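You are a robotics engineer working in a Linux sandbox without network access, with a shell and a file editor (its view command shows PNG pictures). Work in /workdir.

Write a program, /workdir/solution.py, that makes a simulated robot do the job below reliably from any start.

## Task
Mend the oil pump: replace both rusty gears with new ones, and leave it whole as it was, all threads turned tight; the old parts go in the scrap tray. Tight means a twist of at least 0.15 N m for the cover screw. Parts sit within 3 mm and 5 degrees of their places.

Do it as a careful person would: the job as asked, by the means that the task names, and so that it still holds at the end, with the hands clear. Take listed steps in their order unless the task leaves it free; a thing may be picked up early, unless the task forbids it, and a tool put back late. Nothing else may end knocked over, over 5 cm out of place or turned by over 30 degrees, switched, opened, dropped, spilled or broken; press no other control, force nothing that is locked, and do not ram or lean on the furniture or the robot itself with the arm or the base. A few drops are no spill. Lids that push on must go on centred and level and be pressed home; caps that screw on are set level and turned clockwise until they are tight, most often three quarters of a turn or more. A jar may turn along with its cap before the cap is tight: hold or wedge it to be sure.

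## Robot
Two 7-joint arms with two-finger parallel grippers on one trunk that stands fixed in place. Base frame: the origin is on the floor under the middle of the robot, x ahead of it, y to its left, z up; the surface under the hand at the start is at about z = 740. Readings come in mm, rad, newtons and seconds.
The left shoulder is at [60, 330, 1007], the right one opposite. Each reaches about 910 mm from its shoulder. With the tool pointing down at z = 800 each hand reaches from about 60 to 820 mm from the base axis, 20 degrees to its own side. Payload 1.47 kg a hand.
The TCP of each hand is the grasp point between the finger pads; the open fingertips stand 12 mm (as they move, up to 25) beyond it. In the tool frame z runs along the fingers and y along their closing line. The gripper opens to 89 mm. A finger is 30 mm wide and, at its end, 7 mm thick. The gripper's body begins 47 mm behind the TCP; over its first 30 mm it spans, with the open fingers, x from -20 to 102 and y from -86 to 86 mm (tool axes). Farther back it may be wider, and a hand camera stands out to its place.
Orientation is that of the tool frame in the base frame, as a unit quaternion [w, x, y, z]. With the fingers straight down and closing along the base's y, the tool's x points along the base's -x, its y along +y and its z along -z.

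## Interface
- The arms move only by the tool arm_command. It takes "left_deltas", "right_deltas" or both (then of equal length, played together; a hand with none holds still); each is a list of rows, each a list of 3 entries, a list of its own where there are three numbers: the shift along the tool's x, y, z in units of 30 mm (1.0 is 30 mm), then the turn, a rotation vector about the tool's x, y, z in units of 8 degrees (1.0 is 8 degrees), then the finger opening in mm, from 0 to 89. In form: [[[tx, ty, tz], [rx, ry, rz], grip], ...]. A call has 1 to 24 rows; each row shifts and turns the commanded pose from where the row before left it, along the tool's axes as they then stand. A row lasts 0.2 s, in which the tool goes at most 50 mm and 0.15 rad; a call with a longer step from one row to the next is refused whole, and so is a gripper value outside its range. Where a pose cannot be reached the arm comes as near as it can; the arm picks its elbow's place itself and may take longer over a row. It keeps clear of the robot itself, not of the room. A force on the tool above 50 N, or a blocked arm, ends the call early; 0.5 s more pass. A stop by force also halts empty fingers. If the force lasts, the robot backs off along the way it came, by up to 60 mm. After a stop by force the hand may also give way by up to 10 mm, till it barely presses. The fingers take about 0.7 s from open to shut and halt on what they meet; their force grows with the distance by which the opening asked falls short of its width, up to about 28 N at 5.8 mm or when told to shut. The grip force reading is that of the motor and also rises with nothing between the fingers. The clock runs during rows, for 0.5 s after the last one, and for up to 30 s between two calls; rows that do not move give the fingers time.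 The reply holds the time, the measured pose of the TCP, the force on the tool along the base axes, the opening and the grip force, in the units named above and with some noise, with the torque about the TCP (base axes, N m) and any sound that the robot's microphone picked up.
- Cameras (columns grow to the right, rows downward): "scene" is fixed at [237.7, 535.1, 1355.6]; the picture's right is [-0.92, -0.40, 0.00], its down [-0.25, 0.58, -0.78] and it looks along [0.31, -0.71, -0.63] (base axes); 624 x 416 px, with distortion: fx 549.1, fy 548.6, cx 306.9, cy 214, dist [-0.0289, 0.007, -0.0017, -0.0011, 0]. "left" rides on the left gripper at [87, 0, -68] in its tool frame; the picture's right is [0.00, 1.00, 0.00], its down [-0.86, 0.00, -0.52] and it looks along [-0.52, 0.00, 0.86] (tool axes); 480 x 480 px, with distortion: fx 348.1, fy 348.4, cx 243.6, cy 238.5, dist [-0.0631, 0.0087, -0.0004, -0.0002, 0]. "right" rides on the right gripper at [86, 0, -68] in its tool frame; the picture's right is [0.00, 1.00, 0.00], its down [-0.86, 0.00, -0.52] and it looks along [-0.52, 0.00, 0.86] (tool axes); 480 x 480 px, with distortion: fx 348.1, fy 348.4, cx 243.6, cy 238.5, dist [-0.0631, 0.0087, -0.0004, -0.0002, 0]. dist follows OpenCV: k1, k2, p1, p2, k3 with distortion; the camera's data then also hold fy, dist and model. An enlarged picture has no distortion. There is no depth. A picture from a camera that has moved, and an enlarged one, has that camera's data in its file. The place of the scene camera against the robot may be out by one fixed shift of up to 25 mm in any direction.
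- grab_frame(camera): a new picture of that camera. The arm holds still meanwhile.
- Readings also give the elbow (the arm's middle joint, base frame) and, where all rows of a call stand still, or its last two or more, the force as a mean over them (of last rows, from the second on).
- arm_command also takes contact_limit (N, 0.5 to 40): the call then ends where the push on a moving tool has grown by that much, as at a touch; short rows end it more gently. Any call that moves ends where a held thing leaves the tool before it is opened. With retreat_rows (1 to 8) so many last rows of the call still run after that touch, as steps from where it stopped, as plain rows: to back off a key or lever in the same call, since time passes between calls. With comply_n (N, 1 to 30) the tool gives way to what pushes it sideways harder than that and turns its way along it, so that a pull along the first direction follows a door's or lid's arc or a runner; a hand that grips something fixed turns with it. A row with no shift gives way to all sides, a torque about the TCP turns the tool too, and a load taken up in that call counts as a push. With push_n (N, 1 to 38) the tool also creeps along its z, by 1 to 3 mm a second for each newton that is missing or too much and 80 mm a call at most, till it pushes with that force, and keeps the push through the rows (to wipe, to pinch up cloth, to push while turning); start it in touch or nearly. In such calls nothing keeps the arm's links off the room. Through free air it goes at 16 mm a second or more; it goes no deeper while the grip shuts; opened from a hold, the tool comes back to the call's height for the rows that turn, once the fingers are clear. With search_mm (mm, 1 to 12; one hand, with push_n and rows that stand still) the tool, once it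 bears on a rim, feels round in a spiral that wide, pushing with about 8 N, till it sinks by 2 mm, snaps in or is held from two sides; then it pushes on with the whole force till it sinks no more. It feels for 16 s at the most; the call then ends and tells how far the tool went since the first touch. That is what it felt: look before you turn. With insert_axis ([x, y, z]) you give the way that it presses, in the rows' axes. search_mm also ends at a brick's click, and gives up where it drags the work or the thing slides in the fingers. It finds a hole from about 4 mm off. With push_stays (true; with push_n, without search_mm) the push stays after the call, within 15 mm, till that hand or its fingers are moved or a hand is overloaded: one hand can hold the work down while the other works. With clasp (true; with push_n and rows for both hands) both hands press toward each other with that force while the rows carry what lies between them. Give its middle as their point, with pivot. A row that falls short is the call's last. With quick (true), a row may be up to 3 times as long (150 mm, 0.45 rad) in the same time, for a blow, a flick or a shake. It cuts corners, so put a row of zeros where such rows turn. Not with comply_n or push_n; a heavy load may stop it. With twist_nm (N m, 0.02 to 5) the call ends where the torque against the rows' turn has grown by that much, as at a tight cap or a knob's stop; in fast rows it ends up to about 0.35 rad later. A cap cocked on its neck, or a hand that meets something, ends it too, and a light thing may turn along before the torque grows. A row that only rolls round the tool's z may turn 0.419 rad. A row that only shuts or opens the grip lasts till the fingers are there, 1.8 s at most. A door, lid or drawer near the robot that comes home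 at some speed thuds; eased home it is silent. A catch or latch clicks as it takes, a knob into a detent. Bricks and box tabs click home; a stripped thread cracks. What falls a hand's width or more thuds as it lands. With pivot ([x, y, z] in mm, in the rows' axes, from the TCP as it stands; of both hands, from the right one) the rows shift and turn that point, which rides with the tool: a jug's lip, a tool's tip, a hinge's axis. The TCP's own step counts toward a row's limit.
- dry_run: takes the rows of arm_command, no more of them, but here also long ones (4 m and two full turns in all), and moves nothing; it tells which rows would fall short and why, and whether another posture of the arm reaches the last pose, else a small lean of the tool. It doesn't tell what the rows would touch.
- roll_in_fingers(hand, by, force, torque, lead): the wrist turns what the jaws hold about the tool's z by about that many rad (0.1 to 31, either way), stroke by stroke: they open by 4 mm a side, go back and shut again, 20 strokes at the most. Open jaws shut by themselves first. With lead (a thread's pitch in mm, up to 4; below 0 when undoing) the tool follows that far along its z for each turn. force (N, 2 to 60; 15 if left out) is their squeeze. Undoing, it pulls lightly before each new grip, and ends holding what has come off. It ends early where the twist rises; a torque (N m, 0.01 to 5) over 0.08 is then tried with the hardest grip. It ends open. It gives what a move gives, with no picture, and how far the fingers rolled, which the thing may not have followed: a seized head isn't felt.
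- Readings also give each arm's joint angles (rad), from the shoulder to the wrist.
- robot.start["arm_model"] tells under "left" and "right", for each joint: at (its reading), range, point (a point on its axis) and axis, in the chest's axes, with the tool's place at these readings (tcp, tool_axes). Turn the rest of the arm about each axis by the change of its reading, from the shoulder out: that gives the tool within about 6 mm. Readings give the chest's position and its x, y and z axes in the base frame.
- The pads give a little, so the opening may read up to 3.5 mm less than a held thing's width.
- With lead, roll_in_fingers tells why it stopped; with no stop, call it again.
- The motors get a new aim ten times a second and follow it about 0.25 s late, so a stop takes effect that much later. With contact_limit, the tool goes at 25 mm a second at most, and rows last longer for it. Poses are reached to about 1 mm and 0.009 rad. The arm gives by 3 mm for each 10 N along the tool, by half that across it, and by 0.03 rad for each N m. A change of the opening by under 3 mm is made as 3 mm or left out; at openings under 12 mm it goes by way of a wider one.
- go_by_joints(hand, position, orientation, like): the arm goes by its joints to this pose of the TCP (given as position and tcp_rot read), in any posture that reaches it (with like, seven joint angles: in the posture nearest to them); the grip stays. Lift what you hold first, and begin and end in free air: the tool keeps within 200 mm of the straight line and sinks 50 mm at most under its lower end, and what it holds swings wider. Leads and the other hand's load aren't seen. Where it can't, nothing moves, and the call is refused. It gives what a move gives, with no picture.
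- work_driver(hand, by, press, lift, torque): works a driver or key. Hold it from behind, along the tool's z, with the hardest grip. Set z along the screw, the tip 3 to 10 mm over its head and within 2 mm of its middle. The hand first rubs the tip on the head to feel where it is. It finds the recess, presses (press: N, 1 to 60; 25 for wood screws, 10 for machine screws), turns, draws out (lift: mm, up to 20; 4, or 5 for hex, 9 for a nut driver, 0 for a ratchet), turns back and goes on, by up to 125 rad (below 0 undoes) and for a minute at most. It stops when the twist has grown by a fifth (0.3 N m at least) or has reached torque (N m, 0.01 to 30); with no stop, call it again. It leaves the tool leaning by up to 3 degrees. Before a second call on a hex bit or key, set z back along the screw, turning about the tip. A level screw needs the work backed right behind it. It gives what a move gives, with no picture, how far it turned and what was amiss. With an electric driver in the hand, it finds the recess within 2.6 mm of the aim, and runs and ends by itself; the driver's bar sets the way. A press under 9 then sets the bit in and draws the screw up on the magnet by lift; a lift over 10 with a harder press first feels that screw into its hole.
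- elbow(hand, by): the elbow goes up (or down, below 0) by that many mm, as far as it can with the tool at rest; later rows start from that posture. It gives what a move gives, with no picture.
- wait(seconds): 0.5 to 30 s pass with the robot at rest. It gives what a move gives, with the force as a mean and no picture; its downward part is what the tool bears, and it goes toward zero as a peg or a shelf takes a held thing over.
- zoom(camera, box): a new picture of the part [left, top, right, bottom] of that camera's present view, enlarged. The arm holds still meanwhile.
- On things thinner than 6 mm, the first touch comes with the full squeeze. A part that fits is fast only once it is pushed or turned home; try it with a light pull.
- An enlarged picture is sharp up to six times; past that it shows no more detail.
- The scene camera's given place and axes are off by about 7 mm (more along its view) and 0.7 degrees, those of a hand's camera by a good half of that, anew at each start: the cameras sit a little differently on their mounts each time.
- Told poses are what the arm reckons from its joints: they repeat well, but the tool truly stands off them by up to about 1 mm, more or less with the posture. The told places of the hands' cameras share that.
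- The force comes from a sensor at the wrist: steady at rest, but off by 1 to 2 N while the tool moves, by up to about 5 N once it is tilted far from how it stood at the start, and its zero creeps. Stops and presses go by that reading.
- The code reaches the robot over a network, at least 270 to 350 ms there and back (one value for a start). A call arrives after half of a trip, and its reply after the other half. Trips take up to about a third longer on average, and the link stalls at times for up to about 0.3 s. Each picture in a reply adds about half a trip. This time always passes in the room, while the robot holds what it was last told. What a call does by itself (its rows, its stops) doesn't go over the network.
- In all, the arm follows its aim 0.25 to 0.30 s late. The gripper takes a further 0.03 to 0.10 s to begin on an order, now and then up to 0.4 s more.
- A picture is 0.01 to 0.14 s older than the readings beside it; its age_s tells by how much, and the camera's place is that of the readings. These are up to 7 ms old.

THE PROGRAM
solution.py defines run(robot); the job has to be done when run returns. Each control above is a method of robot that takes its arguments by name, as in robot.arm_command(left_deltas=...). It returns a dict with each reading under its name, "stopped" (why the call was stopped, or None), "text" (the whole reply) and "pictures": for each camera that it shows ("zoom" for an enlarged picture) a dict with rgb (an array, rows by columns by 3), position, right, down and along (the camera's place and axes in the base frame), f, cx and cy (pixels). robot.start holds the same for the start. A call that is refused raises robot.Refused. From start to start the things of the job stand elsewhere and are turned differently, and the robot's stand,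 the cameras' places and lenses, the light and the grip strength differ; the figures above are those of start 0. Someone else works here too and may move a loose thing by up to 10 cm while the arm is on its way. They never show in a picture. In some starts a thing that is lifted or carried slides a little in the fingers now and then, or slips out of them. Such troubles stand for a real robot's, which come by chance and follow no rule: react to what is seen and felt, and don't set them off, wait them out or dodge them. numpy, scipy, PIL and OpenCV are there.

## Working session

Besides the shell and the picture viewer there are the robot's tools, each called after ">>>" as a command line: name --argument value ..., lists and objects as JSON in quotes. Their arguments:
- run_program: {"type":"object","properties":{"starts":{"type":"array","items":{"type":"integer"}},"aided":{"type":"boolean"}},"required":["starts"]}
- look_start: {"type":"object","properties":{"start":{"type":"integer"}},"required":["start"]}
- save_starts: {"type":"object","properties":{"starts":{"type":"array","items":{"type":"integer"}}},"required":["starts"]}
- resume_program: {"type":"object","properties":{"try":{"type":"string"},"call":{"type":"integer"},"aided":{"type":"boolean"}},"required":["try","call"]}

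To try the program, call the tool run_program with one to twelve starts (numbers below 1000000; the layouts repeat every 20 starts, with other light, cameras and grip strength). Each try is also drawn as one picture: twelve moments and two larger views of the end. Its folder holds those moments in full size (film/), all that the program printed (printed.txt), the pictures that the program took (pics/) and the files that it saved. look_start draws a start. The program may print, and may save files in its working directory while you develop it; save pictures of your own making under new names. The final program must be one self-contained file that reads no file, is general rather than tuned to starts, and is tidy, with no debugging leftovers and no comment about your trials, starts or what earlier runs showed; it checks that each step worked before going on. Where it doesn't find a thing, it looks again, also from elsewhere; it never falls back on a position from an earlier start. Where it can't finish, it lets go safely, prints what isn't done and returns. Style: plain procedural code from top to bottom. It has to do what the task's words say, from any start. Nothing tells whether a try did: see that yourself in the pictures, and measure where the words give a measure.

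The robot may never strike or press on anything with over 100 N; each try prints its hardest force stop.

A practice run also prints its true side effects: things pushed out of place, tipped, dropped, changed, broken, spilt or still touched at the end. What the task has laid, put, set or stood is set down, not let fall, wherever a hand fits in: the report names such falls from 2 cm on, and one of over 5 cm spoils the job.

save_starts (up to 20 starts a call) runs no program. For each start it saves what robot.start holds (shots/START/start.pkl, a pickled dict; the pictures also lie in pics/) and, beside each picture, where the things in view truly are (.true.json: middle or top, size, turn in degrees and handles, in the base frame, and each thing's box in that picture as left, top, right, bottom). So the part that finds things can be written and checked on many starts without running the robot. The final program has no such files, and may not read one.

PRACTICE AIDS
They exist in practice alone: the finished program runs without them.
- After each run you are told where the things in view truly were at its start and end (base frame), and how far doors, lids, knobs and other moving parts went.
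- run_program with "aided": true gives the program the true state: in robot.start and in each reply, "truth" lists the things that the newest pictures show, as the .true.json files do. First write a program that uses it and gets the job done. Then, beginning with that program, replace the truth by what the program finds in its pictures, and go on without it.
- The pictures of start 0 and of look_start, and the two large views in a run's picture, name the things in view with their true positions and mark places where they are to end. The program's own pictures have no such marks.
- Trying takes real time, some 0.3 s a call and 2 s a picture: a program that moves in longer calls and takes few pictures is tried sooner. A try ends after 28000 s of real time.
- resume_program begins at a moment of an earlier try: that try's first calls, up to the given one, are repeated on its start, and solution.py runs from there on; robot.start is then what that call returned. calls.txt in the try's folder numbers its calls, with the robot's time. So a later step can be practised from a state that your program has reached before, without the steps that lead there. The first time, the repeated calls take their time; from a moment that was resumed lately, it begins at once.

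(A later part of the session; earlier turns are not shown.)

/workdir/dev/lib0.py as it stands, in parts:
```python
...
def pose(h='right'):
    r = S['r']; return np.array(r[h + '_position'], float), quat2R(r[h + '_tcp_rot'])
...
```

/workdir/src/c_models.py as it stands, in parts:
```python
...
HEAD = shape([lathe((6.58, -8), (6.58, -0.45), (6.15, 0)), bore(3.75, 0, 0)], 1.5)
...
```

>>> run_program --starts '[1,4,7,10]' --aided true

```text
start 1: the program ran to its end; ended at 1233 s after 718 calls; force stops 0; side effects: op key is still touched; picture: runs/025_start1/film.png
truly, at the start (base frame, mm): new gear middle [516.0, 70.0, 764.0], turned -173.0 degrees; new gear middle [698.0, -70.0, 764.0], turned 180.0 degrees; wear plate middle [600.0, 80.0, 799.0], turned -90.0 degrees; pump cover middle [600.0, 80.0, 817.0], turned -90.0 degrees; cover screw middle [600.0, 124.0, 806.0], turned -90.0 degrees; cover screw middle [600.0, 36.0, 806.0], turned -90.0 degrees; scrap tray top [589.0, 287.0, 744.0], turned -75.0 degrees; hex key middle [452.0, -98.0, 788.0], turned -96.0 degrees; key block middle [452.0, -98.0, 760.0], turned -96.0 degrees; gear block middle [590.0, -95.0, 755.0], turned -90.0 degrees; scrap tray middle [589.0, 287.0, 755.0], turned -75.0 degrees
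truly, at the end (base frame, mm): new gear middle [516.0, 70.0, 764.0], turned -173.0 degrees; new gear middle [426.0, 153.0, 764.0], turned 174.0 degrees; wear plate middle [600.0, 80.0, 799.0], turned -90.0 degrees; pump cover middle [600.0, 80.0, 817.0], turned -90.0 degrees; cover screw middle [600.0, 124.0, 814.0], turned 35.0 degrees; cover screw middle [600.0, 35.0, 814.0], turned 125.0 degrees; scrap tray top [589.0, 287.0, 744.0], turned -75.0 degrees; hex key middle [599.0, 34.0, 886.0], turned -148.0 degrees; gear block middle [590.0, -95.0, 755.0], turned -90.0 degrees; key block middle [453.0, -98.0, 760.0], turned -96.0 degrees; scrap tray middle [589.0, 287.0, 755.0], turned -75.0 degrees; leaflet middle [873.0, 197.0, 873.0], turned -93.0 degrees
4. ]
1205.2 #698    STOP stopped in row 3 (left hand): the torque grew by the amount asked; the commanded pose is now the measured one
1206.4 #699    unwind from -0.70 roll 73.8 w 17.3 to 0.01 roll 58.7 calls 1
1211.0 #704    measure_hold  KEY pic [149, 150] share 0.73 [601.1, 36.6, 855.1] yaw -148.8 tilt 0.3 n [-0.07, -0.04, -0.11, 0.03, 0.12, 0.03]  0.3s
1211.0 #704         truth [('cover screw', [600.0, 36.0, 814.0], 123.0, 0), ('hex key', [601.0, 36.0, 898.0], -149.0, 0)]
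1211.0 #704    measure_pump  PUMP_COVERED pic [149] share 0.69 [600.7, 80.8, 739.4] yaw -90.0 tilt 0.0 n   0.0s
1211.0 #704         truth [('wear plate', [600.0, 80.0, 799.0], -90.0, 0), ('pump cover', [600.0, 80.0, 817.0], -90.0, 0)]
1211.0 #704    sight_screw  HEAD pic [150] share 0.89 [600.6, 36.4, 833.4] yaw 0.0 tilt 0.0 n   8.2s
1211.0 #704         truth [('cover screw', [600.0, 36.0, 814.0], 123.0, 0), ('pump cover', [600.0, 80.0, 817.0], -90.0, 0)]
1211.0 #704    sight_screw rise 7.4 roll 62 hold [-0.7 -0.  74.7]
1216.5 #706    press_home key calls 2 off [ 0.1 -0.4  0.3] tip [ 0.3 -0.2  0.3] lean 0.0 F [-1.   0.8  4.1]
1217.8 #707    STOP stopped in row 3 (left hand): the torque grew by the amount asked; the commanded pose is now the measured one
1218.8 #708    unwind from -0.69 roll 73.8 w 17.3 to 0.01 roll 59.5 calls 1
1223.5 #713    measure_hold  KEY pic [151, 152] share 0.70 [600.7, 36.6, 855.1] yaw -148.9 tilt 0.2 n [0.23, -0.03, -0.29, 0.01, 0.07, -0.02]  0.3s
1223.5 #713         truth [('cover screw', [600.0, 36.0, 814.0], 124.0, 0), ('hex key', [600.0, 36.0, 898.0], -149.0, 0)]
1223.5 #713    measure_pump  PUMP_COVERED pic [151] share 0.69 [600.8, 80.8, 739.4] yaw -90.0 tilt 0.0 n   0.0s
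1223.5 #713         truth [('wear plate', [600.0, 80.0, 799.0], -90.0, 0), ('pump cover', [600.0, 80.0, 817.0], -90.0, 0)]
1223.5 #713    sight_screw  HEAD pic [152] share 0.89 [600.8, 36.4, 833.4] yaw 0.0 tilt 0.0 n   8.8s
1223.5 #713         truth [('cover screw', [600.0, 36.0, 814.0], 124.0, 0), ('pump cover', [600.0, 80.0, 817.0], -90.0, 0)]
1223.5 #713    sight_screw rise 7.4 roll 63 hold [-0.5 -0.1 74.4]
1229.1 #715    press_home key calls 2 off [ 0.5 -0.3  0.3] tip [ 0.2 -0.2  0.3] lean 0.0 F [-2.7  0.9  5.6]
1230.3 #716    STOP stopped in row 3 (left hand): the torque grew by the amount asked; the commanded pose is now the measured one
1231.4 #717    unwind from -0.57 roll 72.8 w 16.8 to 0.02 roll 60.5 calls 1
Setback: the screw does not come out.
HALT
1232.7 #718 END real 2569

start 4: the program ran to its end; ended at 585 s after 269 calls; force stops 0; side effects: none; picture: runs/025_start4/film.png
truly, at the start (base frame, mm): new gear middle [453.0, 45.0, 764.0], turned -66.0 degrees; new gear middle [526.0, -76.0, 757.0], turned -91.0 degrees; wear plate middle [550.0, 80.0, 799.0], turned -90.0 degrees; pump cover middle [550.0, 80.0, 817.0], turned -90.0 degrees; cover screw middle [550.0, 124.0, 806.0], turned -90.0 degrees; cover screw middle [550.0, 36.0, 806.0], turned -90.0 degrees; scrap tray top [467.0, 259.0, 744.0], turned -119.0 degrees; hex key middle [409.0, -63.0, 788.0], turned -102.0 degrees; key block middle [409.0, -63.0, 760.0], turned -102.0 degrees; scrap tray middle [467.0, 259.0, 755.0], turned -119.0 degrees; gear block middle [609.0, -91.0, 755.0], turned -89.0 degrees
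truly, at the end (base frame, mm): new gear middle [550.0, 65.0, 788.0], turned -36.0 degrees; new gear middle [550.0, 95.0, 787.0], turned 54.0 degrees; wear plate middle [484.0, -136.0, 743.0], turned 0.0 degrees; pump cover middle [627.0, 259.0, 755.0], turned -60.0 degrees; cover screw middle [605.0, 297.0, 760.0], turned 53.0 degrees; cover screw middle [649.0, 220.0, 760.0], turned 60.0 degrees; rusty gear middle [464.0, 289.0, 768.0], turned -59.0 degrees; rusty gear middle [471.0, 229.0, 768.0], turned -72.0 degrees; scrap tray top [467.0, 259.0, 744.0], turned -119.0 degrees; key block middle [410.0, -63.0, 760.0], turned -102.0 degrees; gear block middle [609.0, -91.0, 755.0], turned -89.0 degrees; scrap tray middle [467.0, 259.0, 755.0], turned -119.0 degrees; leaflet middle [859.0, 20.0, 873.0], turned -93.0 degrees
[('new gear', [550.0, 96.0, 829.0], 54.0, 0), ('new gear', [453.0, 45.0, 764.0], -66.0, 0)]
 551.1 #249    press_home new gear 1 calls 2 off [-0.6 -0.4 -0.7] tip [-0.4 -0.4 -0.7] lean 0.2 F [2.1 1.  2.9]
 556.0 #253    measure_pump  PUMP_OPEN pic [52] share 0.64 [550.1, 80.3, 739.8] yaw -90.3 tilt 0.0 n   0.1s
 556.0 #253         truth [('new gear', [550.0, 95.0, 788.0], 54.0, 0), ('new gear', [453.0, 45.0, 764.0], -66.0, 0)]
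 556.0 #253    put_in new gear 1 GEAR_SEATED pic [52] share 0.85 [550.0, 96.2, 788.6] yaw 54.0 tilt 0.1 n   28.7s
 556.0 #253         truth [('new gear', [550.0, 95.0, 788.0], 54.0, 0), ('new gear', [453.0, 45.0, 764.0], -66.0, 0)]
 556.0 #253 == step 18 fit_gear (1,) real 1117
 560.1 #256    measure_loose new gear 2 GEAR pic [53] share 0.70 [453.0, 45.1, 764.0] yaw 42.1 tilt 0.3 n   0.1s
 560.1 #256         truth [('new gear', [453.0, 45.0, 764.0], -66.0, 0), ('new gear', [550.0, 95.0, 788.0], 54.0, 0)]
 566.5 #259    take new gear 2 by left opening 28 w 11.9 lean 0 hold [ 0.2 -0.  36.4]
 570.6 #262    measure_hold  GEAR pic [54] share 0.73 [549.5, 65.4, 830.1] yaw 71.5 tilt 0.7 n [0.27, -0.15, 0.07, 0.42, 0.21, -0.21]  0.2s
 570.6 #262         truth [('new gear', [550.0, 65.0, 830.0], -36.0, 1), ('new gear', [550.0, 95.0, 788.0], 54.0, 0)]
 570.6 #262    measure_pump  PUMP_OPEN pic [54] share 0.72 [550.0, 80.1, 739.9] yaw -90.3 tilt 0.0 n   0.1s
 570.6 #262         truth [('new gear', [550.0, 95.0, 788.0], 54.0, 0), ('new gear', [550.0, 65.0, 830.0], -36.0, 1)]
 577.0 #264    press_home new gear 2 calls 2 off [ 0.5  0.2 -0.5] tip [ 0.5  0.1 -0.5] lean 0.5 F [-0.9  0.2  0.4]
 581.1 #268    measure_pump  PUMP_OPEN pic [55] share 0.68 [550.1, 80.0, 739.5] yaw -90.3 tilt 0.0 n   0.1s
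 581.1 #268         truth [('new gear', [550.0, 95.0, 787.0], 54.0, 0), ('new gear', [550.0, 65.0, 788.0], -36.0, 0)]
 581.1 #268    put_in new gear 2 GEAR_SEATED pic [55] share 0.78 [550.6, 65.9, 788.4] yaw 71.5 tilt 0.2 n   27.2s
 581.1 #268         truth [('new gear', [550.0, 65.0, 788.0], -36.0, 0), ('new gear', [550.0, 95.0, 787.0], 54.0, 0)]
 581.1 #268 == step 19 fit_lid ('plate',) real 1162
Setback: the left hand did not get to its goal (it fell short).
Setback: no hand has room to take the plate.
Setback: no hand has room to take the plate.
Setback: no hand has room to take the plate.
Setback: no hand has room to take the plate.
Setback: no hand has room to take the plate.
Setback: no hand has room to take the plate.
HALT
 584.6 #269 END real 1167

start 7: the program ran to its end; ended at 1233 s after 574 calls; force stops 2, the hardest at 50 N; side effects: none; picture: runs/025_start7/film.png
truly, at the start (base frame, mm): new gear middle [634.0, -312.0, 757.0], turned 85.0 degrees; new gear middle [683.0, -144.0, 764.0], turned -164.0 degrees; wear plate middle [600.0, -20.0, 799.0], turned -90.0 degrees; pump cover middle [600.0, -20.0, 817.0], turned -90.0 degrees; cover screw middle [600.0, 24.0, 806.0], turned -90.0 degrees; cover screw middle [600.0, -64.0, 806.0], turned -90.0 degrees; scrap tray top [500.0, 162.0, 744.0], turned -55.0 degrees; hex key middle [437.0, -229.0, 788.0], turned -86.0 degrees; key block middle [437.0, -229.0, 760.0], turned -86.0 degrees; gear block middle [576.0, -225.0, 755.0], turned -115.0 degrees; scrap tray middle [500.0, 162.0, 755.0], turned -55.0 degrees
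truly, at the end (base frame, mm): new gear middle [600.0, -35.0, 788.0], turned 180.0 degrees; wear plate middle [600.0, -19.0, 799.0], turned -90.0 degrees; pump cover middle [599.0, -20.0, 817.0], turned -90.0 degrees; cover screw middle [600.0, 24.0, 806.0], turned -107.0 degrees; cover screw middle [600.0, -64.0, 806.0], turned -1.0 degrees; rusty gear middle [471.0, 172.0, 768.0], turned -59.0 degrees; rusty gear middle [530.0, 151.0, 768.0], turned -12.0 degrees; scrap tray top [500.0, 162.0, 744.0], turned -55.0 degrees; hex key middle [435.0, -225.0, 788.0], turned -85.0 degrees; rod flange nut middle [490.0, 410.0, 746.0], turned -73.0 degrees; key block middle [435.0, -225.0, 760.0], turned -86.0 degrees; copper bearing shell middle [578.0, 390.0, 760.0], turned 180.0 degrees
54         truth [('hex key', [600.0, -65.0, 898.0], 146.0, 1), ('cover screw', [600.0, -64.0, 806.0], -1.0, 0)]
1186.6 #554    measure_pump  PUMP_COVERED pic [99] share 0.69 [599.4, -19.8, 739.8] yaw -90.3 tilt 0.0 n   0.0s
1186.6 #554         truth [('new gear', [600.0, -5.0, 788.0], 90.0, 0), ('new gear', [600.0, -35.0, 788.0], 180.0, 0)]
1186.6 #554    sight_screw  HEAD pic [100] share 0.92 [599.2, -64.2, 827.4] yaw -0.0 tilt 0.0 n   12.0s
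1186.6 #554         truth [('cover screw', [600.0, -64.0, 806.0], -1.0, 0), ('pump cover', [599.0, -20.0, 817.0], -90.0, 0)]
1186.6 #554    sight_screw rise 1.0 roll 305 hold [-1.4  1.9 67.4]
1193.2 #556    press_home key calls 2 off [ 0.1  0.2 -1. ] tip [ 0.4  0.3 -1. ] lean 0.0 F [0.7 0.5 3.3]
1194.5 #557    STOP stopped in row 3 (right hand): the torque grew by the amount asked; the commanded pose is now the measured one
1195.6 #558    unwind from 0.46 roll 294.3 w 16.5 to -0.01 roll 304.5 calls 1
1200.4 #563    measure_hold  KEY pic [101, 102] share 0.87 [598.1, -65.9, 855.2] yaw 146.1 tilt 0.4 n [-0.07, -1.21, -0.27, 0.98, 0.36, -0.05]  0.2s
1200.4 #563         truth [('hex key', [599.0, -66.0, 898.0], 147.0, 0), ('cover screw', [600.0, -64.0, 806.0], -1.0, 0)]
1200.4 #563    measure_pump  PUMP_COVERED pic [101] share 0.69 [599.1, -19.6, 739.7] yaw -90.3 tilt 0.0 n   0.0s
1200.4 #563         truth [('new gear', [600.0, -5.0, 788.0], 90.0, 0), ('new gear', [600.0, -35.0, 788.0], 180.0, 0)]
1200.4 #563    sight_screw  HEAD pic [102] share 0.92 [598.9, -64.1, 827.4] yaw -0.0 tilt 0.0 n   8.3s
1200.4 #563         truth [('cover screw', [600.0, -64.0, 806.0], -1.0, 0), ('pump cover', [599.0, -20.0, 817.0], -90.0, 0)]
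1200.4 #563    sight_screw rise 1.1 roll 304 hold [-1.5  0.7 67.1]
1200.4 #563 == step 24 stow_key () real 2644
1212.2 #567    measure_hold  KEY pic [103] share 0.83 [436.1, -225.0, 796.0] yaw -86.4 tilt 0.2 n [-0.12, -0.18, 0.1, 0.12, -0.02, 0.15]  0.1s
1212.2 #567         truth [('key block', [435.0, -226.0, 760.0], -86.0, 0), ('hex key', [436.0, -225.0, 838.0], -86.0, 1)]
1212.2 #567    measure_loose key block KEY_BLOCK pic [103] share 0.83 [434.4, -225.1, 739.4] yaw -86.1 tilt 0.0 n   0.0s
1212.2 #567         truth [('key block', [435.0, -226.0, 760.0], -86.0, 0), ('hex key', [436.0, -225.0, 838.0], -86.0, 1)]
1223.1 #571    press_home key calls 4 off [0.5 0.5 0.2] tip [0.3 0.2 0.2] lean 0.5 F [0.4 0.6 1.1]
1224.6 #572 == step 25 clear_hands () real 2676
The pump is mended.
1232.7 #574 END real 2683

start 10: the program ran to its end; ended at 1048 s after 484 calls; force stops 0; side effects: none; picture: runs/025_start10/film.png
truly, at the start (base frame, mm): new gear middle [629.0, -396.0, 764.0], turned -104.0 degrees; new gear middle [700.0, -294.0, 764.0], turned -23.0 degrees; wear plate middle [600.0, -120.0, 799.0], turned -90.0 degrees; pump cover middle [600.0, -120.0, 817.0], turned -90.0 degrees; cover screw middle [600.0, -76.0, 806.0], turned -90.0 degrees; cover screw middle [600.0, -164.0, 806.0], turned -90.0 degrees; scrap tray top [679.0, 31.0, 744.0], turned -84.0 degrees; hex key middle [443.0, -379.0, 788.0], turned -114.0 degrees; key block middle [443.0, -379.0, 760.0], turned -114.0 degrees; scrap tray middle [679.0, 31.0, 755.0], turned -84.0 degrees; gear block middle [590.0, -295.0, 755.0], turned -90.0 degrees; copper bearing shell middle [578.0, 290.0, 760.0], turned 180.0 degrees; silver bearing shell middle [622.0, 290.0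, 760.0], turned 180.0 degrees; shell board middle [600.0, 325.0, 751.0], turned -180.0 degrees; short wrist pin middle [600.0, 365.0, 757.0], turned -90.0 degrees
truly, at the end (base frame, mm): wear plate middle [600.0, -120.0, 799.0], turned -90.0 degrees; pump cover middle [600.0, -119.0, 817.0], turned -90.0 degrees; cover screw middle [600.0, -76.0, 806.0], turned -107.0 degrees; cover screw middle [600.0, -164.0, 806.0], turned -59.0 degrees; rusty gear middle [660.0, 53.0, 768.0], turned -90.0 degrees; rusty gear middle [663.0, 4.0, 768.0], turned 48.0 degrees; scrap tray top [679.0, 31.0, 744.0], turned -84.0 degrees; hex key middle [443.0, -378.0, 788.0], turned -114.0 degrees; key block middle [443.0, -378.0, 760.0], turned -114.0 degrees; rod flange nut middle [490.0, 370.0, 746.0], turned -90.0 degrees; rod flange nut middle [490.0, 310.0, 746.0], turned -73.0 degrees
.7 #464    measure_hold  KEY pic [85] share 0.69 [443.1, -379.4, 795.0] yaw -112.9 tilt 0.6 n [-0.89, 0.11, -0.04, -0.08, 0.49, -0.3]  0.2s
1005.7 #464         truth [('key block', [443.0, -377.0, 760.0], -114.0, 0), ('hex key', [443.0, -380.0, 838.0], -113.0, 1)]
1005.7 #464    measure_loose key block KEY_BLOCK pic [85] share 0.83 [442.7, -377.9, 738.4] yaw -113.2 tilt 0.0 n   0.0s
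1005.7 #464         truth [('key block', [443.0, -377.0, 760.0], -114.0, 0), ('hex key', [443.0, -380.0, 838.0], -113.0, 1)]
1012.5 #466    press_home key calls 2 off [ 0.5 -0.5 -0.9] tip [ 0.5 -0.5 -0.9] lean 0.1 F [-0.8  0.5  0.8]
1017.2 #470    measure_loose key KEY pic [86] share 0.78 [443.3, -378.4, 744.1] yaw -113.5 tilt 0.0 n   0.0s
1017.2 #470         truth [('key block', [443.0, -378.0, 760.0], -114.0, 0), ('hex key', [443.0, -378.0, 788.0], -114.0, 0)]
1024.3 #473    take key by right opening 40 w 15.5 lean 0 hold [-0.6 -0.  69.4]
1029.8 #477    measure_hold  KEY pic [87, 88] share 0.87 [600.2, -164.2, 853.3] yaw -42.7 tilt 0.6 n [-0.0, -0.09, 1.1, 0.08, -0.19, -0.54]  0.3s
1029.8 #477         truth [('hex key', [600.0, -164.0, 897.0], -43.0, 1), ('cover screw', [600.0, -164.0, 806.0], -59.0, 0)]
1029.8 #477    measure_pump  PUMP_COVERED pic [87] share 0.69 [598.9, -119.6, 740.2] yaw -89.5 tilt 0.0 n   0.0s
1029.8 #477         truth [('new gear', [600.0, -105.0, 788.0], -90.0, 0), ('new gear', [600.0, -135.0, 788.0], -72.0, 0)]
1029.8 #477    sight_screw  HEAD pic [88] share 0.90 [599.4, -164.0, 827.8] yaw 0.0 tilt 0.0 n   59.7s
1029.8 #477         truth [('cover screw', [600.0, -164.0, 806.0], -59.0, 0), ('pump cover', [600.0, -119.0, 817.0], -90.0, 0)]
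1029.8 #477    sight_screw rise 0.9 roll 316 hold [-0.6 -0.1 70.5]
1029.8 #477 == step 24 stow_key () real 2241
1036.3 #480    measure_hold  KEY pic [89] share 0.71 [443.1, -377.8, 794.5] yaw -113.2 tilt 0.6 n [0.07, -0.02, -0.1, -0.01, -0.0, -0.13]  0.2s
1036.3 #480         truth [('key block', [443.0, -378.0, 760.0], -114.0, 0), ('hex key', [442.0, -378.0, 838.0], -114.0, 1)]
1036.3 #480    measure_loose key block KEY_BLOCK pic [89] share 0.82 [442.7, -378.6, 738.3] yaw -113.2 tilt 0.0 n   0.0s
1036.3 #480         truth [('key block', [443.0, -378.0, 760.0], -114.0, 0), ('hex key', [442.0, -378.0, 838.0], -114.0, 1)]
1042.9 #482    press_home key calls 2 off [ 0.7  0.7 -0.8] tip [ 0.3  0.5 -0.8] lean 0.3 F [-1.3  0.7  3.1]
1044.4 #483 == step 25 clear_hands () real 2270
The pump is mended.
1047.6 #484 END real 2275
```

```bash
cd /workdir
cat > dev/lg.sh <<'E'
#!/bin/bash
# lg.sh run [from-step [to-step]] : compact log
f=/workdir/runs/$1/printed.txt
sed -n "/== step ${2:-0} /,/== step ${3:-99} /p" $f | grep -v "truth\|measure_pump\|  HEAD pic" | sed -E 's/ +/ /g; s/pic \[[0-9, ]*\] //; s/stopped in row//; s/the commanded pose.*//; s/ [0-9.]+s$//; s/ n $//' | cut -c1-${W:-170}
E
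chmod +x dev/lg.sh; dev/lg.sh 025_start10 8
```

```text
 104.9 #52 == step 8 take_key () real 205
 111.9 #55 measure_loose key KEY share 0.74 [443.6, -378.5, 744.6] yaw -113.0 tilt 0.0 n
 119.2 #58 take key by right opening 40 w 15.5 lean 0 hold [-0.3 -0. 68.8]
 119.2 #58 == step 9 undo_screw (-1,) real 225
 128.2 #63 measure_hold KEY share 0.85 [601.6, -75.8, 855.4] yaw 85.6 tilt 1.1 n [-0.26, -0.48, 0.46, 0.64, -0.44, -0.76]
 128.2 #63 sight_screw rise 0.2 roll 36 hold [-0.5 -0.5 69.3]
 135.2 #65 press_home key calls 2 off [ 0.3 -0.3 -0.3] tip [ 0.2 -0.1 -0.3] lean 0.0 F [-1.4 -0.3 3.4]
 140.0 #67 next_bite True [599.8 -75.8 890.4] F [-0.9 0.1 4. ] T 0.01
 147.6 #69 next_bite True [600. -75.5 891.1] F [-1.3 -0.3 4.3] T 0.01
 155.0 #71 next_bite True [600. -75.6 892.1] F [-1.2 0.2 5.5] T 0.00
 162.5 #73 next_bite True [599.8 -75.3 892.8] F [-0.7 0.3 5.4] T 0.00
 170.0 #75 next_bite True [600. -75.6 893.6] F [-1.2 0. 5.6] T 0.00
 177.4 #77 next_bite True [599.7 -75.3 894.3] F [-1.6 0.4 5.3] T 0.00
 184.9 #79 next_bite True [599.9 -75.5 895.1] F [-1.2 0.7 5.4] T 0.01
 192.5 #81 next_bite True [599.9 -75.3 896.1] F [-1.1 0.7 5.3] T -0.01
 200.1 #83 next_bite True [599.9 -75.6 896.7] F [-1.3 0.3 6. ] T 0.01
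 213.6 #90 measure_hold KEY share 0.85 [600.5, -76.0, 856.3] yaw 85.6 tilt 0.5 n [0.44, 0.39, -0.24, -0.32, -0.03, -0.07]
 213.6 #90 sight_screw rise 7.9 roll 39 hold [-0.1 -0.1 69. ]
 213.6 #90 == step 10 undo_screw (1,) real 460
 218.8 #94 measure_hold KEY share 0.79 [600.2, -164.2, 855.0] yaw 77.2 tilt 0.8 n [-0.02, 0.03, 0.05, -0.03, 0.02, 0.01]
 218.8 #94 sight_screw rise -0.1 roll 42 hold [-0.1 -0.1 69.1]
 225.7 #96 press_home key calls 2 off [ 0. 0.3 -0. ] tip [-0.1 0.1 -0. ] lean 0.0 F [-0.8 0.2 3.8]
 231.1 #98 next_bite True [ 600. -164.1 890.3] F [-1.1 0.2 3.7] T 0.01
 238.6 #100 next_bite True [ 600.1 -164.2 891. ] F [-0.9 0.5 3.4] T 0.00
 246.2 #102 next_bite True [ 600.1 -164.1 891.8] F [-0.9 0.9 4.3] T -0.01
 253.7 #104 next_bite True [ 599.9 -164. 892.4] F [-1.3 0.8 4. ] T -0.01
 261.2 #106 next_bite True [ 600.3 -164.2 893.3] F [-1.1 0.9 5.3] T 0.00
 268.7 #108 next_bite True [ 600.3 -164.2 894.1] F [-1.1 0.6 5.5] T 0.00
 276.2 #110 next_bite True [ 600.4 -163.8 895. ] F [-1.7 0.5 5.8] T 0.00
 283.8 #112 next_bite True [ 600.4 -163.9 895.8] F [-1. 0.6 5. ] T 0.01
 291.2 #114 next_bite True [ 600.2 -164. 896.5] F [-1.1 0.8 5.3] T 0.01
 304.8 #121 measure_hold KEY share 0.80 [600.1, -164.6, 855.2] yaw 77.5 tilt 0.7 n [0.3, -0.01, -0.38, 0.01, -0.16, 0.01]
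 304.8 #121 sight_screw rise 7.1 roll 45 hold [ 0.2 -0.1 68.7]
 304.8 #121 == step 11 stow_key () real 656
 314.7 #125 measure_hold KEY share 0.75 [443.1, -379.6, 796.8] yaw -113.4 tilt 0.3 n [0.13, -0.04, -0.08, 0.01, 0.02, -0.1]
 314.7 #125 measure_loose key block KEY_BLOCK share 0.83 [442.9, -378.2, 739.1] yaw -113.2 tilt 0.0 n
 321.8 #127 press_home key calls 2 off [-0.3 -0.3 -0.3] tip [-0.2 -0.2 -0.3] lean 0.7 F [0. 0.1 0.4]
 323.1 #128 == step 12 lay_aside ('cover',) real 691
 335.4 #134 take cover by right opening 70 w 54.0 lean 0 hold [ 1.2 -0. 25. ]
 340.5 #137 measure_hold COVER share 0.60 [425.4, -174.3, 768.6] yaw -89.3 tilt 0.4 n [-0.95, 0.14, 1.16, 0.02, -0.42, -0.62]
 346.4 #140 rest_on at [ 425. -174. 767.] dz -1.7 lean 1
 346.4 #140 == step 13 lay_aside ('plate',) real 750
 357.1 #146 take plate by right opening 70 w 54.0 lean 0 hold [ 0.2 0. 23.4]
 361.8 #149 measure_hold PLATE share 0.79 [424.8, 41.1, 770.5] yaw -59.5 tilt 0.8 n [-0.34, -0.06, -0.84, -0.41, 0.94, -0.13]
 366.8 #152 rest_on at [425. 42. 763.] dz -0.1 lean 0
 366.8 #152 == step 14 note_old_gears () real 793
 370.8 #155 seated_gear GEAR_SEATED share 0.72 [599.9, -104.3, 789.1] yaw -89.5 tilt 0.0 n
 370.8 #155 == step 15 scrap ('old gear 1',) real 802
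 388.8 #162 take old gear 1 by left opening 28 w 11.9 lean 0 hold [-0.6 -0. 34.8]
 393.7 #165 measure_hold GEAR share 0.53 [658.9, 54.3, 814.2] yaw -90.1 tilt 0.9 n [-0.24, -0.35, 0.69, 0.43, 0.53, 0.34]
 393.7 #165 measure_loose tray TRAY share 0.64 [678.9, 30.8, 738.5] yaw -84.5 tilt 0.0 n
 400.8 #168 rest_on at [659. 53. 804.] dz -2.0 lean 0
 400.8 #168 == step 16 scrap ('old gear 2',) real 860
 418.1 #175 take old gear 2 by right opening 28 w 11.9 lean 0 hold [ 0.9 -0. 35.7]
 423.3 #178 measure_hold GEAR share 0.44 [498.1, 113.0, 795.3] yaw -62.9 tilt 1.6 n [-0.66, -0.05, 1.05, 0.17, -1.53, 2.87]
 429.7 #181 rest_on at [497. 114. 801.] dz -0.9 lean 0
 439.1 #187 match_gear GEAR share 0.75 [496.5, 113.2, 764.6] yaw 29.5 tilt 0.1 n [(0, 0.75), (44, 0.27), (93, 0.25), (123, 0.22), (180, 0.64), (89, 0.25)]
 449.6 #191 measure_loose old gear 2 GEAR share 0.74 [496.3, 113.4, 764.7] yaw 28.8 tilt 0.2 n
 455.8 #194 take old gear 2 by left opening 28 w 11.9 lean 0 hold [ 0.3 0. 36.5]
 461.6 #197 measure_hold GEAR share 0.66 [663.1, 4.5, 811.9] yaw 118.8 tilt 0.9 n [-0.62, 0.05, 0.68, -0.2, 0.31, 0.67]
 461.6 #197 measure_loose tray TRAY share 0.55 [678.9, 31.5, 738.4] yaw -84.6 tilt 0.0 n
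 468.5 #200 rest_on at [663. 5. 806.] dz -1.7 lean 0
 468.5 #200 == step 17 fit_gear (-1,) real 968
 479.1 #204 measure_loose new gear 1 GEAR share 0.85 [700.0, -294.4, 763.3] yaw 49.3 tilt 0.2 n
 488.5 #209 take new gear 1 by right opening 28 w 11.9 lean 0 hold [ 0.3 0. 35.8]
 493.5 #212 measure_hold GEAR share 0.82 [600.6, -105.1, 827.3] yaw -17.7 tilt 0.1 n [-0.32, 0.07, 1.7, -0.11, 0.22, 0.14]
 499.3 #214 press_home new gear 1 calls 2 off [-0.2 0.3 -1.2] tip [-0.2 0.4 -1.2] lean 0.3 F [-2.8 -3.1 2.9]
 504.2 #218 put_in new gear 1 GEAR_SEATED share 0.85 [600.3, -104.9, 787.1] yaw -17.3 tilt 0.2 n
 504.2 #218 == step 18 fit_gear (1,) real 1030
 509.5 #221 measure_loose new gear 2 GEAR share 0.79 [628.8, -396.8, 763.3] yaw 40.8 tilt 0.3 n
 518.9 #226 take new gear 2 by right opening 28 w 11.9 lean 0 hold [ 1.1 0. 35.8]
 523.6 #229 measure_hold GEAR share 0.79 [599.7, -135.6, 827.0] yaw 72.3 tilt 0.2 n [-0.33, 0.14, 1.44, 0.03, 0.01, 0.08]
 529.6 #231 press_home new gear 2 calls 2 off [ 0.6 -0.1 -1. ] tip [ 0.5 -0.1 -1. ] lean 0.4 F [-1.1 -0.5 3.8]
 534.0 #235 put_in new gear 2 GEAR_SEATED share 0.89 [600.1, -135.3, 787.1] yaw 72.2 tilt 0.1 n
 534.0 #235 == step 19 fit_lid ('plate',) real 1085
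 538.8 #238 measure_loose plate PLATE share 0.78 [425.9, 40.6, 738.0] yaw -60.0 tilt 0.0 n
 548.0 #243 take plate by right opening 70 w 54.0 lean 0 hold [ 0.4 0. 22.9]
 552.8 #246 measure_hold PLATE share 0.72 [599.0, -121.6, 823.4] yaw -89.2 tilt 0.4 n [0.6, 0.07, 1.38, -0.05, 0.16, -0.36]
 557.7 #248 press_home plate calls 2 off [0.7 0.4 0.3] tip [0.7 0.5 0.3] lean 1.1 F [-1. -0.2 3.5]
 562.1 #252 put_in plate PLATE share 0.74 [600.1, -120.5, 794.5] yaw -89.2 tilt 0.4 n
 562.1 #252 == step 20 fit_lid ('cover',) real 1132
 565.9 #255 measure_loose cover COVER share 0.73 [425.6, -174.5, 738.4] yaw -89.5 tilt 0.0 n
 573.5 #258 take cover by right opening 70 w 54.0 lean 0 hold [ 0.8 -0. 26.1]
 578.0 #261 measure_hold COVER share 0.74 [599.9, -120.6, 828.7] yaw -89.0 tilt 0.4 n [-0.28, -0.01, 1.68, 0.28, -0.27, -0.48]
 582.7 #263 press_home cover calls 2 off [ 0.8 0.4 -0.8] tip [ 0.7 0.4 -0.8] lean 0.6 F [-0.8 -0.2 2.2]
 587.2 #267 put_in cover COVER share 0.77 [600.0, -119.8, 800.6] yaw -89.5 tilt 0.2 n
 587.2 #267 == step 21 take_key () real 1187
 592.7 #270 measure_loose key KEY share 0.78 [443.0, -378.8, 744.6] yaw -113.5 tilt 0.0 n
 599.8 #273 take key by right opening 40 w 15.5 lean 0 hold [ 0. 0. 69.4]
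 599.8 #273 == step 22 tighten_screw (-1,) real 1211
 605.5 #277 measure_hold KEY share 0.83 [601.2, -75.5, 854.6] yaw -34.5 tilt 0.6 n [-0.16, 0.25, 0.67, 0.07, -0.31, -0.53]
 605.5 #277 sight_screw rise 7.8 roll 278 hold [-0.1 0.3 70.1]
 611.6 #279 press_home key calls 2 off [-0.3 0.1 -0.4] tip [ 0.1 -0.4 -0.4] lean 0.0 F [ 0.1 -2.1 4.3]
 619.1 #281 next_bite True [599.4 -75.4 896.6] F [ 2. -1. 1.3] T 0.01
 626.6 #283 next_bite True [599.7 -75.6 895.7] F [ 2.1 -1. 2.6] T 0.01
 634.1 #285 next_bite True [599.7 -75.7 895. ] F [ 2.5 -0.4 2. ] T 0.00
 641.7 #287 next_bite True [599.2 -75.9 894. ] F [ 2.1 -0.5 1.5] T 0.00
 649.4 #289 next_bite True [599.6 -75.7 893. ] F [ 2.4 -0.1 1.4] T -0.01
 656.9 #291 next_bite True [599.6 -75.6 892.4] F [ 2.6 -0.4 2.4] T 0.00
 664.5 #293 next_bite True [599.3 -75.7 891.6] F [ 2.3 -0.2 2.5] T -0.01
 672.0 #295 next_bite True [599.6 -75.6 891. ] F [ 1. -0.6 2.1] T 0.00
 679.5 #297 next_bite True [599.5 -75.6 890. ] F [ 0.8 -0.9 2.8] T -0.01
 680.9 #298 STOP  3 (right hand): the torque grew by the amount asked; 
 682.0 #299 unwind from -0.16 roll 247.8 w 15.5 to -0.01 roll 243.2 calls 1
 687.7 #304 measure_hold KEY share 0.83 [600.2, -75.6, 854.9] yaw -34.7 tilt 0.8 n [-0.26, -0.11, 0.26, 0.1, -0.61, -0.02]
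 687.7 #304 sight_screw rise 0.4 roll 303 hold [-0.4 0.1 70.3]
 693.9 #306 press_home key calls 2 off [ 0.1 -0.3 -0.9] tip [ 0.2 -0.3 -0.9] lean 0.0 F [ 1.2 -1.1 3.2]
 695.2 #307 STOP  3 (right hand): the torque grew by the amount asked; 
 696.2 #308 unwind from -0.43 roll 288.8 w 15.5 to 0.00 roll 279.0 calls 1
 701.2 #313 measure_hold KEY share 0.83 [599.7, -75.6, 854.9] yaw -34.6 tilt 0.7 n [-0.12, -0.28, -0.12, 0.22, 0.18, 0.11]
 701.2 #313 sight_screw rise 0.3 roll 282 hold [-0.5 -0.1 70.2]
 707.9 #315 press_home key calls 2 off [-0. -0.9 -1. ] tip [ 0.2 -0.5 -1. ] lean 0.0 F [-0.2 -0.3 4.3]
 709.2 #316 STOP  2 (right hand): the torque grew by the amount asked; 
 714.2 #321 measure_hold KEY share 0.82 [600.7, -76.3, 855.4] yaw -34.3 tilt 0.5 n [-0.85, -0.07, -0.37, 0.07, 0.1, -0.17]
 714.2 #321 sight_screw rise 0.4 roll 273 hold [-1.4 -0.2 69.8]
 721.0 #323 press_home key calls 2 off [ 0.5 -0.2 -0.7] tip [ 0.4 -0.3 -0.7] lean 0.0 F [-0.8 -0.4 3.5]
 722.1 #324 STOP  2 (right hand): the torque grew by the amount asked; 
 727.4 #329 measure_hold KEY share 0.83 [601.1, -75.9, 855.0] yaw -34.4 tilt 0.6 n [-1.22, 0.24, -0.65, -0.17, 0.03, -0.09]
 727.4 #329 sight_screw rise 0.3 roll 325 hold [-2.6 0. 69.2]
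 734.6 #331 press_home key calls 2 off [ 0.3 -0.1 -0.7] tip [ 0.3 -0.3 -0.7] lean 0.0 F [-0.1 0. 0.9]
 735.8 #332 STOP  2 (right hand): the torque grew by the amount asked; 
 742.8 #336 measure_hold KEY share 0.71 [446.2, -380.3, 794.2] yaw -112.7 tilt 0.7 n [-0.99, 0.54, -0.06, -0.45, 0.07, -0.03]
 742.8 #336 measure_loose key block KEY_BLOCK share 0.83 [443.1, -378.7, 738.4] yaw -113.1 tilt 0.0 n
 749.9 #338 press_home key calls 2 off [ 0.5 0.8 -1. ] tip [ 0.4 0.9 -1. ] lean 0.6 F [-0.3 0. 0.8]
 754.5 #342 measure_loose key KEY share 0.78 [443.6, -377.9, 744.4] yaw -113.6 tilt 0.0 n
 763.8 #347 take key by right opening 40 w 15.5 lean 0 hold [-0.3 -0. 69.8]
 769.6 #351 measure_hold KEY share 0.84 [599.5, -76.6, 853.2] yaw -34.3 tilt 1.0 n [-0.2, -0.69, 0.95, 0.68, -0.32, -0.42]
 769.6 #351 sight_screw rise 0.4 roll 320 hold [-0.5 -0.7 70.8]
 776.3 #353 press_home key calls 2 off [-0.1 -0.7 -0.6] tip [ 0.3 -0.5 -0.6] lean 0.0 F [0.6 3. 1.1]
 777.6 #354 STOP  2 (right hand): the torque grew by the amount asked; 
 778.6 #355 unwind from 0.46 roll 309.8 w 15.8 to 0.00 roll 320.2 calls 1
 783.6 #360 measure_hold KEY share 0.83 [600.7, -74.9, 855.0] yaw -34.0 tilt 0.3 n [0.2, 0.67, -0.28, -0.54, 0.49, -0.2]
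 783.6 #360 sight_screw rise 0.4 roll 319 hold [-0.3 -0. 70.5]
 783.6 #360 == step 23 tighten_screw (1,) real 1659
 788.6 #364 measure_hold KEY share 0.86 [600.4, -164.6, 854.4] yaw -42.4 tilt 0.1 n [0.03, 0.05, 0.06, -0.02, 0.05, 0.04]
 788.6 #364 sight_screw rise 8.3 roll 285 hold [-0.3 0. 70.5]
 794.2 #366 press_home key calls 2 off [ 0.6 -1. -2.3] tip [ 0.8 -1.2 -2.3] lean 0.0 F [ 2.1 -0.9 0.7]
 801.6 #368 next_bite False [ 599.4 -162.9 901.7] F [-1.3 0. 8.2] T 0.01
 806.4 #373 measure_hold KEY share 0.88 [598.8, -164.5, 856.2] yaw -42.1 tilt 0.2 n [0.36, -0.31, 0.05, 0.25, 0.22, 0.1]
 806.4 #373 sight_screw rise 7.4 roll 285 hold [ 0. -0.3 70.6]
 819.2 #379 press_home key calls 6 off [ 0.5 -0.6 -2.4] tip [ 1. -0.7 -2.4] lean 0.0 F [-1.4 -0.4 3.2]
 826.8 #381 next_bite True [ 600.2 -164.7 895.9] F [-1. 0.2 2.7] T -0.02
 834.3 #383 next_bite True [ 600.3 -164.9 895.1] F [-0.7 0.1 2.8] T -0.02
 841.7 #385 next_bite True [ 599.7 -164.8 894.4] F [-0.7 -0.4 2.4] T -0.02
 849.3 #387 next_bite True [ 600.3 -165. 893.3] F [-0.6 0.2 3. ] T -0.02
 856.9 #389 next_bite True [ 600.3 -165. 892.7] F [-0.7 -0.3 3. ] T -0.01
 864.4 #391 next_bite True [ 600.1 -164.7 891.8] F [-1. 0.4 1.9] T -0.02
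 872.0 #393 next_bite True [ 600. -164.8 890.9] F [-0.9 0.5 2.1] T -0.03
 879.5 #395 next_bite True [ 600.4 -164.8 890.3] F [-0.5 0.2 2.3] T -0.02
 880.9 #396 STOP  3 (right hand): the torque grew by the amount asked; 
 881.9 #397 unwind from -0.42 roll 255.8 w 15.5 to -0.02 roll 246.1 calls 1
 887.6 #402 measure_hold KEY share 0.87 [599.9, -164.4, 855.7] yaw -42.9 tilt 0.5 n [0.24, 0.27, -0.17, -0.22, -0.29, 0.14]
 887.6 #402 sight_screw rise 1.0 roll 311 hold [ 0.3 -0. 70.4]
 894.1 #404 press_home key calls 2 off [ 0.8 -0.8 -1.4] tip [ 1. -0.9 -1.4] lean 0.0 F [ 1.4 -0.5 0.5]
 895.3 #405 STOP  3 (right hand): the torque grew by the amount asked; 
 896.4 #406 unwind from -0.44 roll 296.5 w 15.8 to 0.00 roll 285.4 calls 1
 901.0 #411 measure_hold KEY share 0.87 [600.4, -165.6, 856.2] yaw -43.1 tilt 0.7 n [-1.13, -0.18, 0.07, 0.15, -0.24, -0.01]
 901.0 #411 sight_screw rise 1.0 roll 292 hold [-0.8 -0.2 70.5]
 913.9 #417 press_home key calls 6 off [ 0.6 -0.4 1.5] tip [ 0.2 -0.4 1.5] lean 0.0 F [-0.3 0.6 0.3]
 921.4 #419 next_bite True [ 600.1 -164. 894.4] F [-1.1 -0.7 1.7] T 0.00
 929.0 #421 next_bite True [ 600.4 -163.1 894.8] F [-0.6 0.9 2.1] T 0.00
 936.6 #423 next_bite True [ 600.2 -163.1 894.9] F [-1. -0.1 3.9] T 0.01
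 938.9 #424 STOP  8 (right hand): the torque grew by the amount asked; 
 946.9 #429 measure_hold KEY share 0.86 [597.4, -162.0, 855.7] yaw -42.4 tilt 0.7 n [2.72, 0.74, -0.11, -0.61, 0.7, -0.19]
 946.9 #429 sight_screw rise 0.9 roll 279 hold [ 1.9 0.5 70.4]
 953.5 #431 press_home key calls 2 off [ 0.7 -0.2 -2.3] tip [ 0.8 -0.6 -2.3] lean 0.0 F [-0.1 -1.8 2.6]
 954.7 #432 STOP  2 (right hand): the torque grew by the amount asked; 
 959.9 #437 measure_hold KEY share 0.87 [600.3, -165.1, 855.1] yaw -42.6 tilt 0.1 n [-1.25, -0.35, -0.08, 0.29, -0.56, -0.07]
 959.9 #437 sight_screw rise 1.1 roll 330 hold [ 0.6 0.2 70.3]
 970.4 #441 press_home key calls 4 off [ 0.5 -0.7 -2.8] tip [ 1. -0.8 -2.8] lean 0.0 F [2.4 0. 1.1]
 971.6 #442 STOP  3 (right hand): the torque grew by the amount asked; 
 976.3 #447 measure_hold KEY share 0.86 [600.4, -165.0, 855.4] yaw -42.0 tilt 0.5 n [-1.56, -0.08, -0.23, 0.07, -0.09, -0.05]
 976.3 #447 sight_screw rise 0.9 roll 322 hold [-0.9 0.1 70.1]
 982.9 #449 press_home key calls 2 off [ 0.3 -0.3 -2.4] tip [ 0.7 -0.8 -2.4] lean 0.0 F [ 0.6 -2.3 1.4]
 984.1 #450 STOP  2 (right hand): the torque grew by the amount asked; 
Setback: the right hand did not get to its goal (it fell short).
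 990.4 #456 measure_hold KEY share 0.89 [600.7, -165.5, 850.5] yaw -42.6 tilt 0.5 n [-2.33, -0.09, 5.35, 0.08, -0.06, 0.34]
 990.4 #456 sight_screw rise 1.0 roll 317 hold [-3.3 0. 75.4]
 996.6 #458 press_home key calls 2 off [ 0.3 -0.5 -2. ] tip [ 0.2 -0.8 -2. ] lean 0.0 F [ 0.6 -0.1 -0.1]
 997.8 #459 STOP  2 (right hand): the torque grew by the amount asked; 
 998.9 #460 unwind from 0.50 roll 306.3 w 15.8 to 0.00 roll 317.4 calls 1
1005.7 #464 measure_hold KEY share 0.69 [443.1, -379.4, 795.0] yaw -112.9 tilt 0.6 n [-0.89, 0.11, -0.04, -0.08, 0.49, -0.3]
1005.7 #464 measure_loose key block KEY_BLOCK share 0.83 [442.7, -377.9, 738.4] yaw -113.2 tilt 0.0 n
1012.5 #466 press_home key calls 2 off [ 0.5 -0.5 -0.9] tip [ 0.5 -0.5 -0.9] lean 0.1 F [-0.8 0.5 0.8]
1017.2 #470 measure_loose key KEY share 0.78 [443.3, -378.4, 744.1] yaw -113.5 tilt 0.0 n
1024.3 #473 take key by right opening 40 w 15.5 lean 0 hold [-0.6 -0. 69.4]
1029.8 #477 measure_hold KEY share 0.87 [600.2, -164.2, 853.3] yaw -42.7 tilt 0.6 n [-0.0, -0.09, 1.1, 0.08, -0.19, -0.54]
1029.8 #477 sight_screw rise 0.9 roll 316 hold [-0.6 -0.1 70.5]
1029.8 #477 == step 24 stow_key () real 2241
1036.3 #480 measure_hold KEY share 0.71 [443.1, -377.8, 794.5] yaw -113.2 tilt 0.6 n [0.07, -0.02, -0.1, -0.01, -0.0, -0.13]
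1036.3 #480 measure_loose key block KEY_BLOCK share 0.82 [442.7, -378.6, 738.3] yaw -113.2 tilt 0.0 n
1042.9 #482 press_home key calls 2 off [ 0.7 0.7 -0.8] tip [ 0.3 0.5 -0.8] lean 0.3 F [-1.3 0.7 3.1]
1044.4 #483 == step 25 clear_hands () real 2270
The pump is mended.
1047.6 #484 END real 2275
```

```bash
cd /workdir && cat > dev/mv.sh <<'E'
#!/bin/bash
awk -v a=$2 -v b=$3 '{n=substr($2,2)+0} n>=a && n<=b' /workdir/runs/$1/moves.txt | sed -E 's/ +/ /g; s/ (left|right) arm_//; s/stopped in row/STOP/; s/\((left|right) hand\)//; s/; the commanded.*//; s/the torque grew by the amount asked/twist/; s/the force on the tool changed by as much as was asked/touch/; s/contact_limit/cl/; s/, /,/g' | cut -c1-${W:-200}
E
chmod +x dev/mv.sh; dev/mv.sh 025_start10 297 332 | grep -v wait; sed -n '/== step 22/,$p' runs/025_start10/printed.txt | grep -A1 "sight_screw  HEAD" | grep -o "#[0-9]* .*('cover screw', [^)]*)" | sed -E "s/ +truth.*\('cover screw'/ /" | cut -c1-70
```

```text
 679.5 #297 rows 19 p [599.5,-75.6,890.0] roll 277.9 lean 0.4 F [0.8,-0.9,2.8] T [-0.11,-0.1,-0.02] w 15.5 gf 25 j56 [-65.0,86.0] bend 59 | | 
 680.9 #298 rows 10 {'twist_nm': 0.3} p [599.8,-76.0,890.0] roll 247.8 lean 0.3 F [0.2,-0.6,1.7] T [-0.02,-0.03,-0.17] w 15.5 gf 25 j56 [-63.0,84.0] bend 60 | STOP 3 : twist
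 682.0 #299 rows 1 p [599.7,-76.0,890.0] roll 243.2 lean 0.3 F [0.3,-0.2,0.8] T [-0.04,0.01,-0.02] w 15.5 gf 25 j56 [-62.0,84.0] bend 60 | | 
 683.2 #300 rows 2 p [599.7,-76.0,904.8] roll 243.4 lean 0.3 F [-0.1,0.4,-0.3] T [-0.05,0.0,-0.02] w 15.5 gf 25 j56 [-61.0,85.0] bend 62 | | 
 686.4 #301 rows 11 p [599.9,-75.7,925.1] roll 299.6 lean 0.2 F [-0.4,0.4,0.5] T [-0.06,-0.04,-0.02] w 15.5 gf 25 j56 [-65.0,91.0] bend 65 | | 
 690.3 #305 rows 1 p [599.5,-75.5,922.2] roll 303.1 lean 0.6 F [0.3,0.0,0.3] T [0.0,0.05,-0.01] w 15.5 gf 25 j56 [-65.0,91.0] bend 64 | | 
 693.9 #306 rows 14 {'cl': 8} p [599.6,-75.7,889.8] roll 302.8 lean 0.1 F [1.2,-1.1,3.2] T [-0.06,-0.1,-0.02] w 15.5 gf 25 j56 [-68.0,89.0] bend 60 | | 
 695.2 #307 rows 10 {'twist_nm': 0.3} p [600.1,-75.9,889.8] roll 288.8 lean 0.3 F [0.0,1.3,0.6] T [-0.15,-0.08,-0.45] w 15.5 gf 25 j56 [-66.0,87.0] bend 60 | STOP 3 : twist
 696.2 #308 rows 1 p [599.5,-75.5,889.7] roll 279.0 lean 0.4 F [0.3,0.4,0.6] T [-0.04,-0.04,-0.02] w 15.5 gf 25 j56 [-66.0,86.0] bend 59 | | 
 697.5 #309 rows 2 p [600.2,-75.7,904.9] roll 278.6 lean 0.1 F [-0.4,0.2,0.0] T [-0.02,-0.04,-0.02] w 15.5 gf 25 j56 [-64.0,88.0] bend 62 | | 
 699.8 #310 rows 7 p [599.1,-75.6,925.0] roll 299.7 lean 0.2 F [-0.4,0.4,0.2] T [-0.06,-0.04,-0.02] w 15.5 gf 25 j56 [-65.0,91.0] bend 65 | | 
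 704.2 #314 rows 3 p [599.7,-74.4,922.1] roll 282.4 lean 0.2 F [0.3,0.1,0.1] T [-0.01,0.06,-0.01] w 15.5 gf 25 j56 [-64.0,91.0] bend 64 | | 
 707.9 #315 rows 14 {'cl': 8} p [599.9,-75.8,889.5] roll 281.8 lean 0.3 F [-0.2,-0.3,4.3] T [-0.1,0.02,-0.02] w 15.5 gf 25 j56 [-66.0,87.0] bend 59 | | 
 709.2 #316 rows 10 {'twist_nm': 0.3} p [600.0,-75.1,889.5] roll 271.0 lean 0.3 F [-0.6,1.3,1.5] T [0.1,0.01,-0.01] w 15.5 gf 24 j56 [-65.0,86.0] bend 60 | STOP 2 : twist
 710.4 #317 rows 2 p [600.2,-75.2,904.4] roll 270.5 lean 0.1 F [-0.2,0.3,-0.1] T [-0.04,-0.01,-0.02] w 15.5 gf 25 j56 [-64.0,87.0] bend 62 | | 
 712.9 #318 rows 8 p [599.6,-75.6,925.0] roll 300.0 lean 0.0 F [0.2,0.4,0.6] T [-0.05,0.05,-0.01] w 15.5 gf 25 j56 [-65.0,91.0] bend 65 | | 
 717.3 #322 rows 4 p [599.6,-74.2,922.3] roll 273.5 lean 0.2 F [-0.3,0.2,0.4] T [-0.01,-0.02,-0.02] w 15.5 gf 25 j56 [-63.0,90.0] bend 65 | | 
 721.0 #323 rows 14 {'cl': 8} p [600.1,-74.4,889.4] roll 273.1 lean 0.1 F [-0.8,-0.4,3.5] T [-0.07,-0.01,-0.02] w 15.5 gf 25 j56 [-65.0,87.0] bend 60 | | 
 722.1 #324 rows 10 {'twist_nm': 0.3} p [599.4,-73.6,888.8] roll 262.9 lean 0.1 F [0.2,1.4,1.1] T [-0.06,-0.01,-0.02] w 15.5 gf 25 j56 [-64.0,85.0] bend 60 | STOP 2 : twist
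 723.4 #325 rows 2 p [599.8,-74.3,904.6] roll 262.3 lean 0.0 F [0.1,0.3,0.1] T [-0.04,0.03,-0.01] w 15.5 gf 25 j56 [-63.0,87.0] bend 62 | | 
 726.1 #326 rows 9 p [598.9,-74.4,924.4] roll 299.6 lean 0.2 F [-0.1,0.4,0.1] T [-0.06,0.01,-0.01] w 15.5 gf 24 j56 [-64.0,91.0] bend 65 | | 
 730.6 #330 rows 4 p [597.7,-75.3,921.3] roll 325.3 lean 0.1 F [-0.1,0.4,0.3] T [-0.04,0.0,-0.02] w 15.5 gf 25 j56 [-67.0,93.0] bend 64 | | 
 734.6 #331 rows 14 {'cl': 8} p [597.7,-75.4,888.8] roll 325.7 lean 0.1 F [-0.1,0.0,0.9] T [0.02,-0.01,-0.01] w 15.5 gf 25 j56 [-69.0,90.0] bend 60 | STOP 14 : touch
 735.8 #332 rows 10 {'twist_nm': 0.3} p [597.2,-74.6,888.7] roll 314.3 lean 0.3 F [-2.3,1.0,0.8] T [-0.01,0.07,-0.01] w 15.5 gf 25 j56 [-68.0,89.0] bend 60 | STOP 2 : twist
#277 , [600.0, -76.0, 814.0], -28.0, 0)
#304 , [600.0, -76.0, 806.0], -63.0, 0)
#313 , [600.0, -76.0, 806.0], -83.0, 0)
#321 , [600.0, -76.0, 806.0], -92.0, 0)
#329 , [600.0, -76.0, 806.0], -100.0, 0)
#351 , [600.0, -76.0, 806.0], -106.0, 0)
#360 , [600.0, -76.0, 806.0], -107.0, 0)
#364 , [600.0, -164.0, 814.0], 30.0, 0)
#373 , [600.0, -165.0, 813.0], 149.0, 0)
#402 , [600.0, -165.0, 806.0], -4.0, 0)
#411 , [600.0, -164.0, 806.0], -24.0, 0)
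#429 , [600.0, -164.0, 806.0], -36.0, 0)
#437 , [600.0, -164.0, 806.0], -46.0, 0)
#447 , [600.0, -164.0, 806.0], -53.0, 0)
#456 , [600.0, -164.0, 806.0], -57.0, 0)
#477 , [600.0, -164.0, 806.0], -59.0, 0)
```

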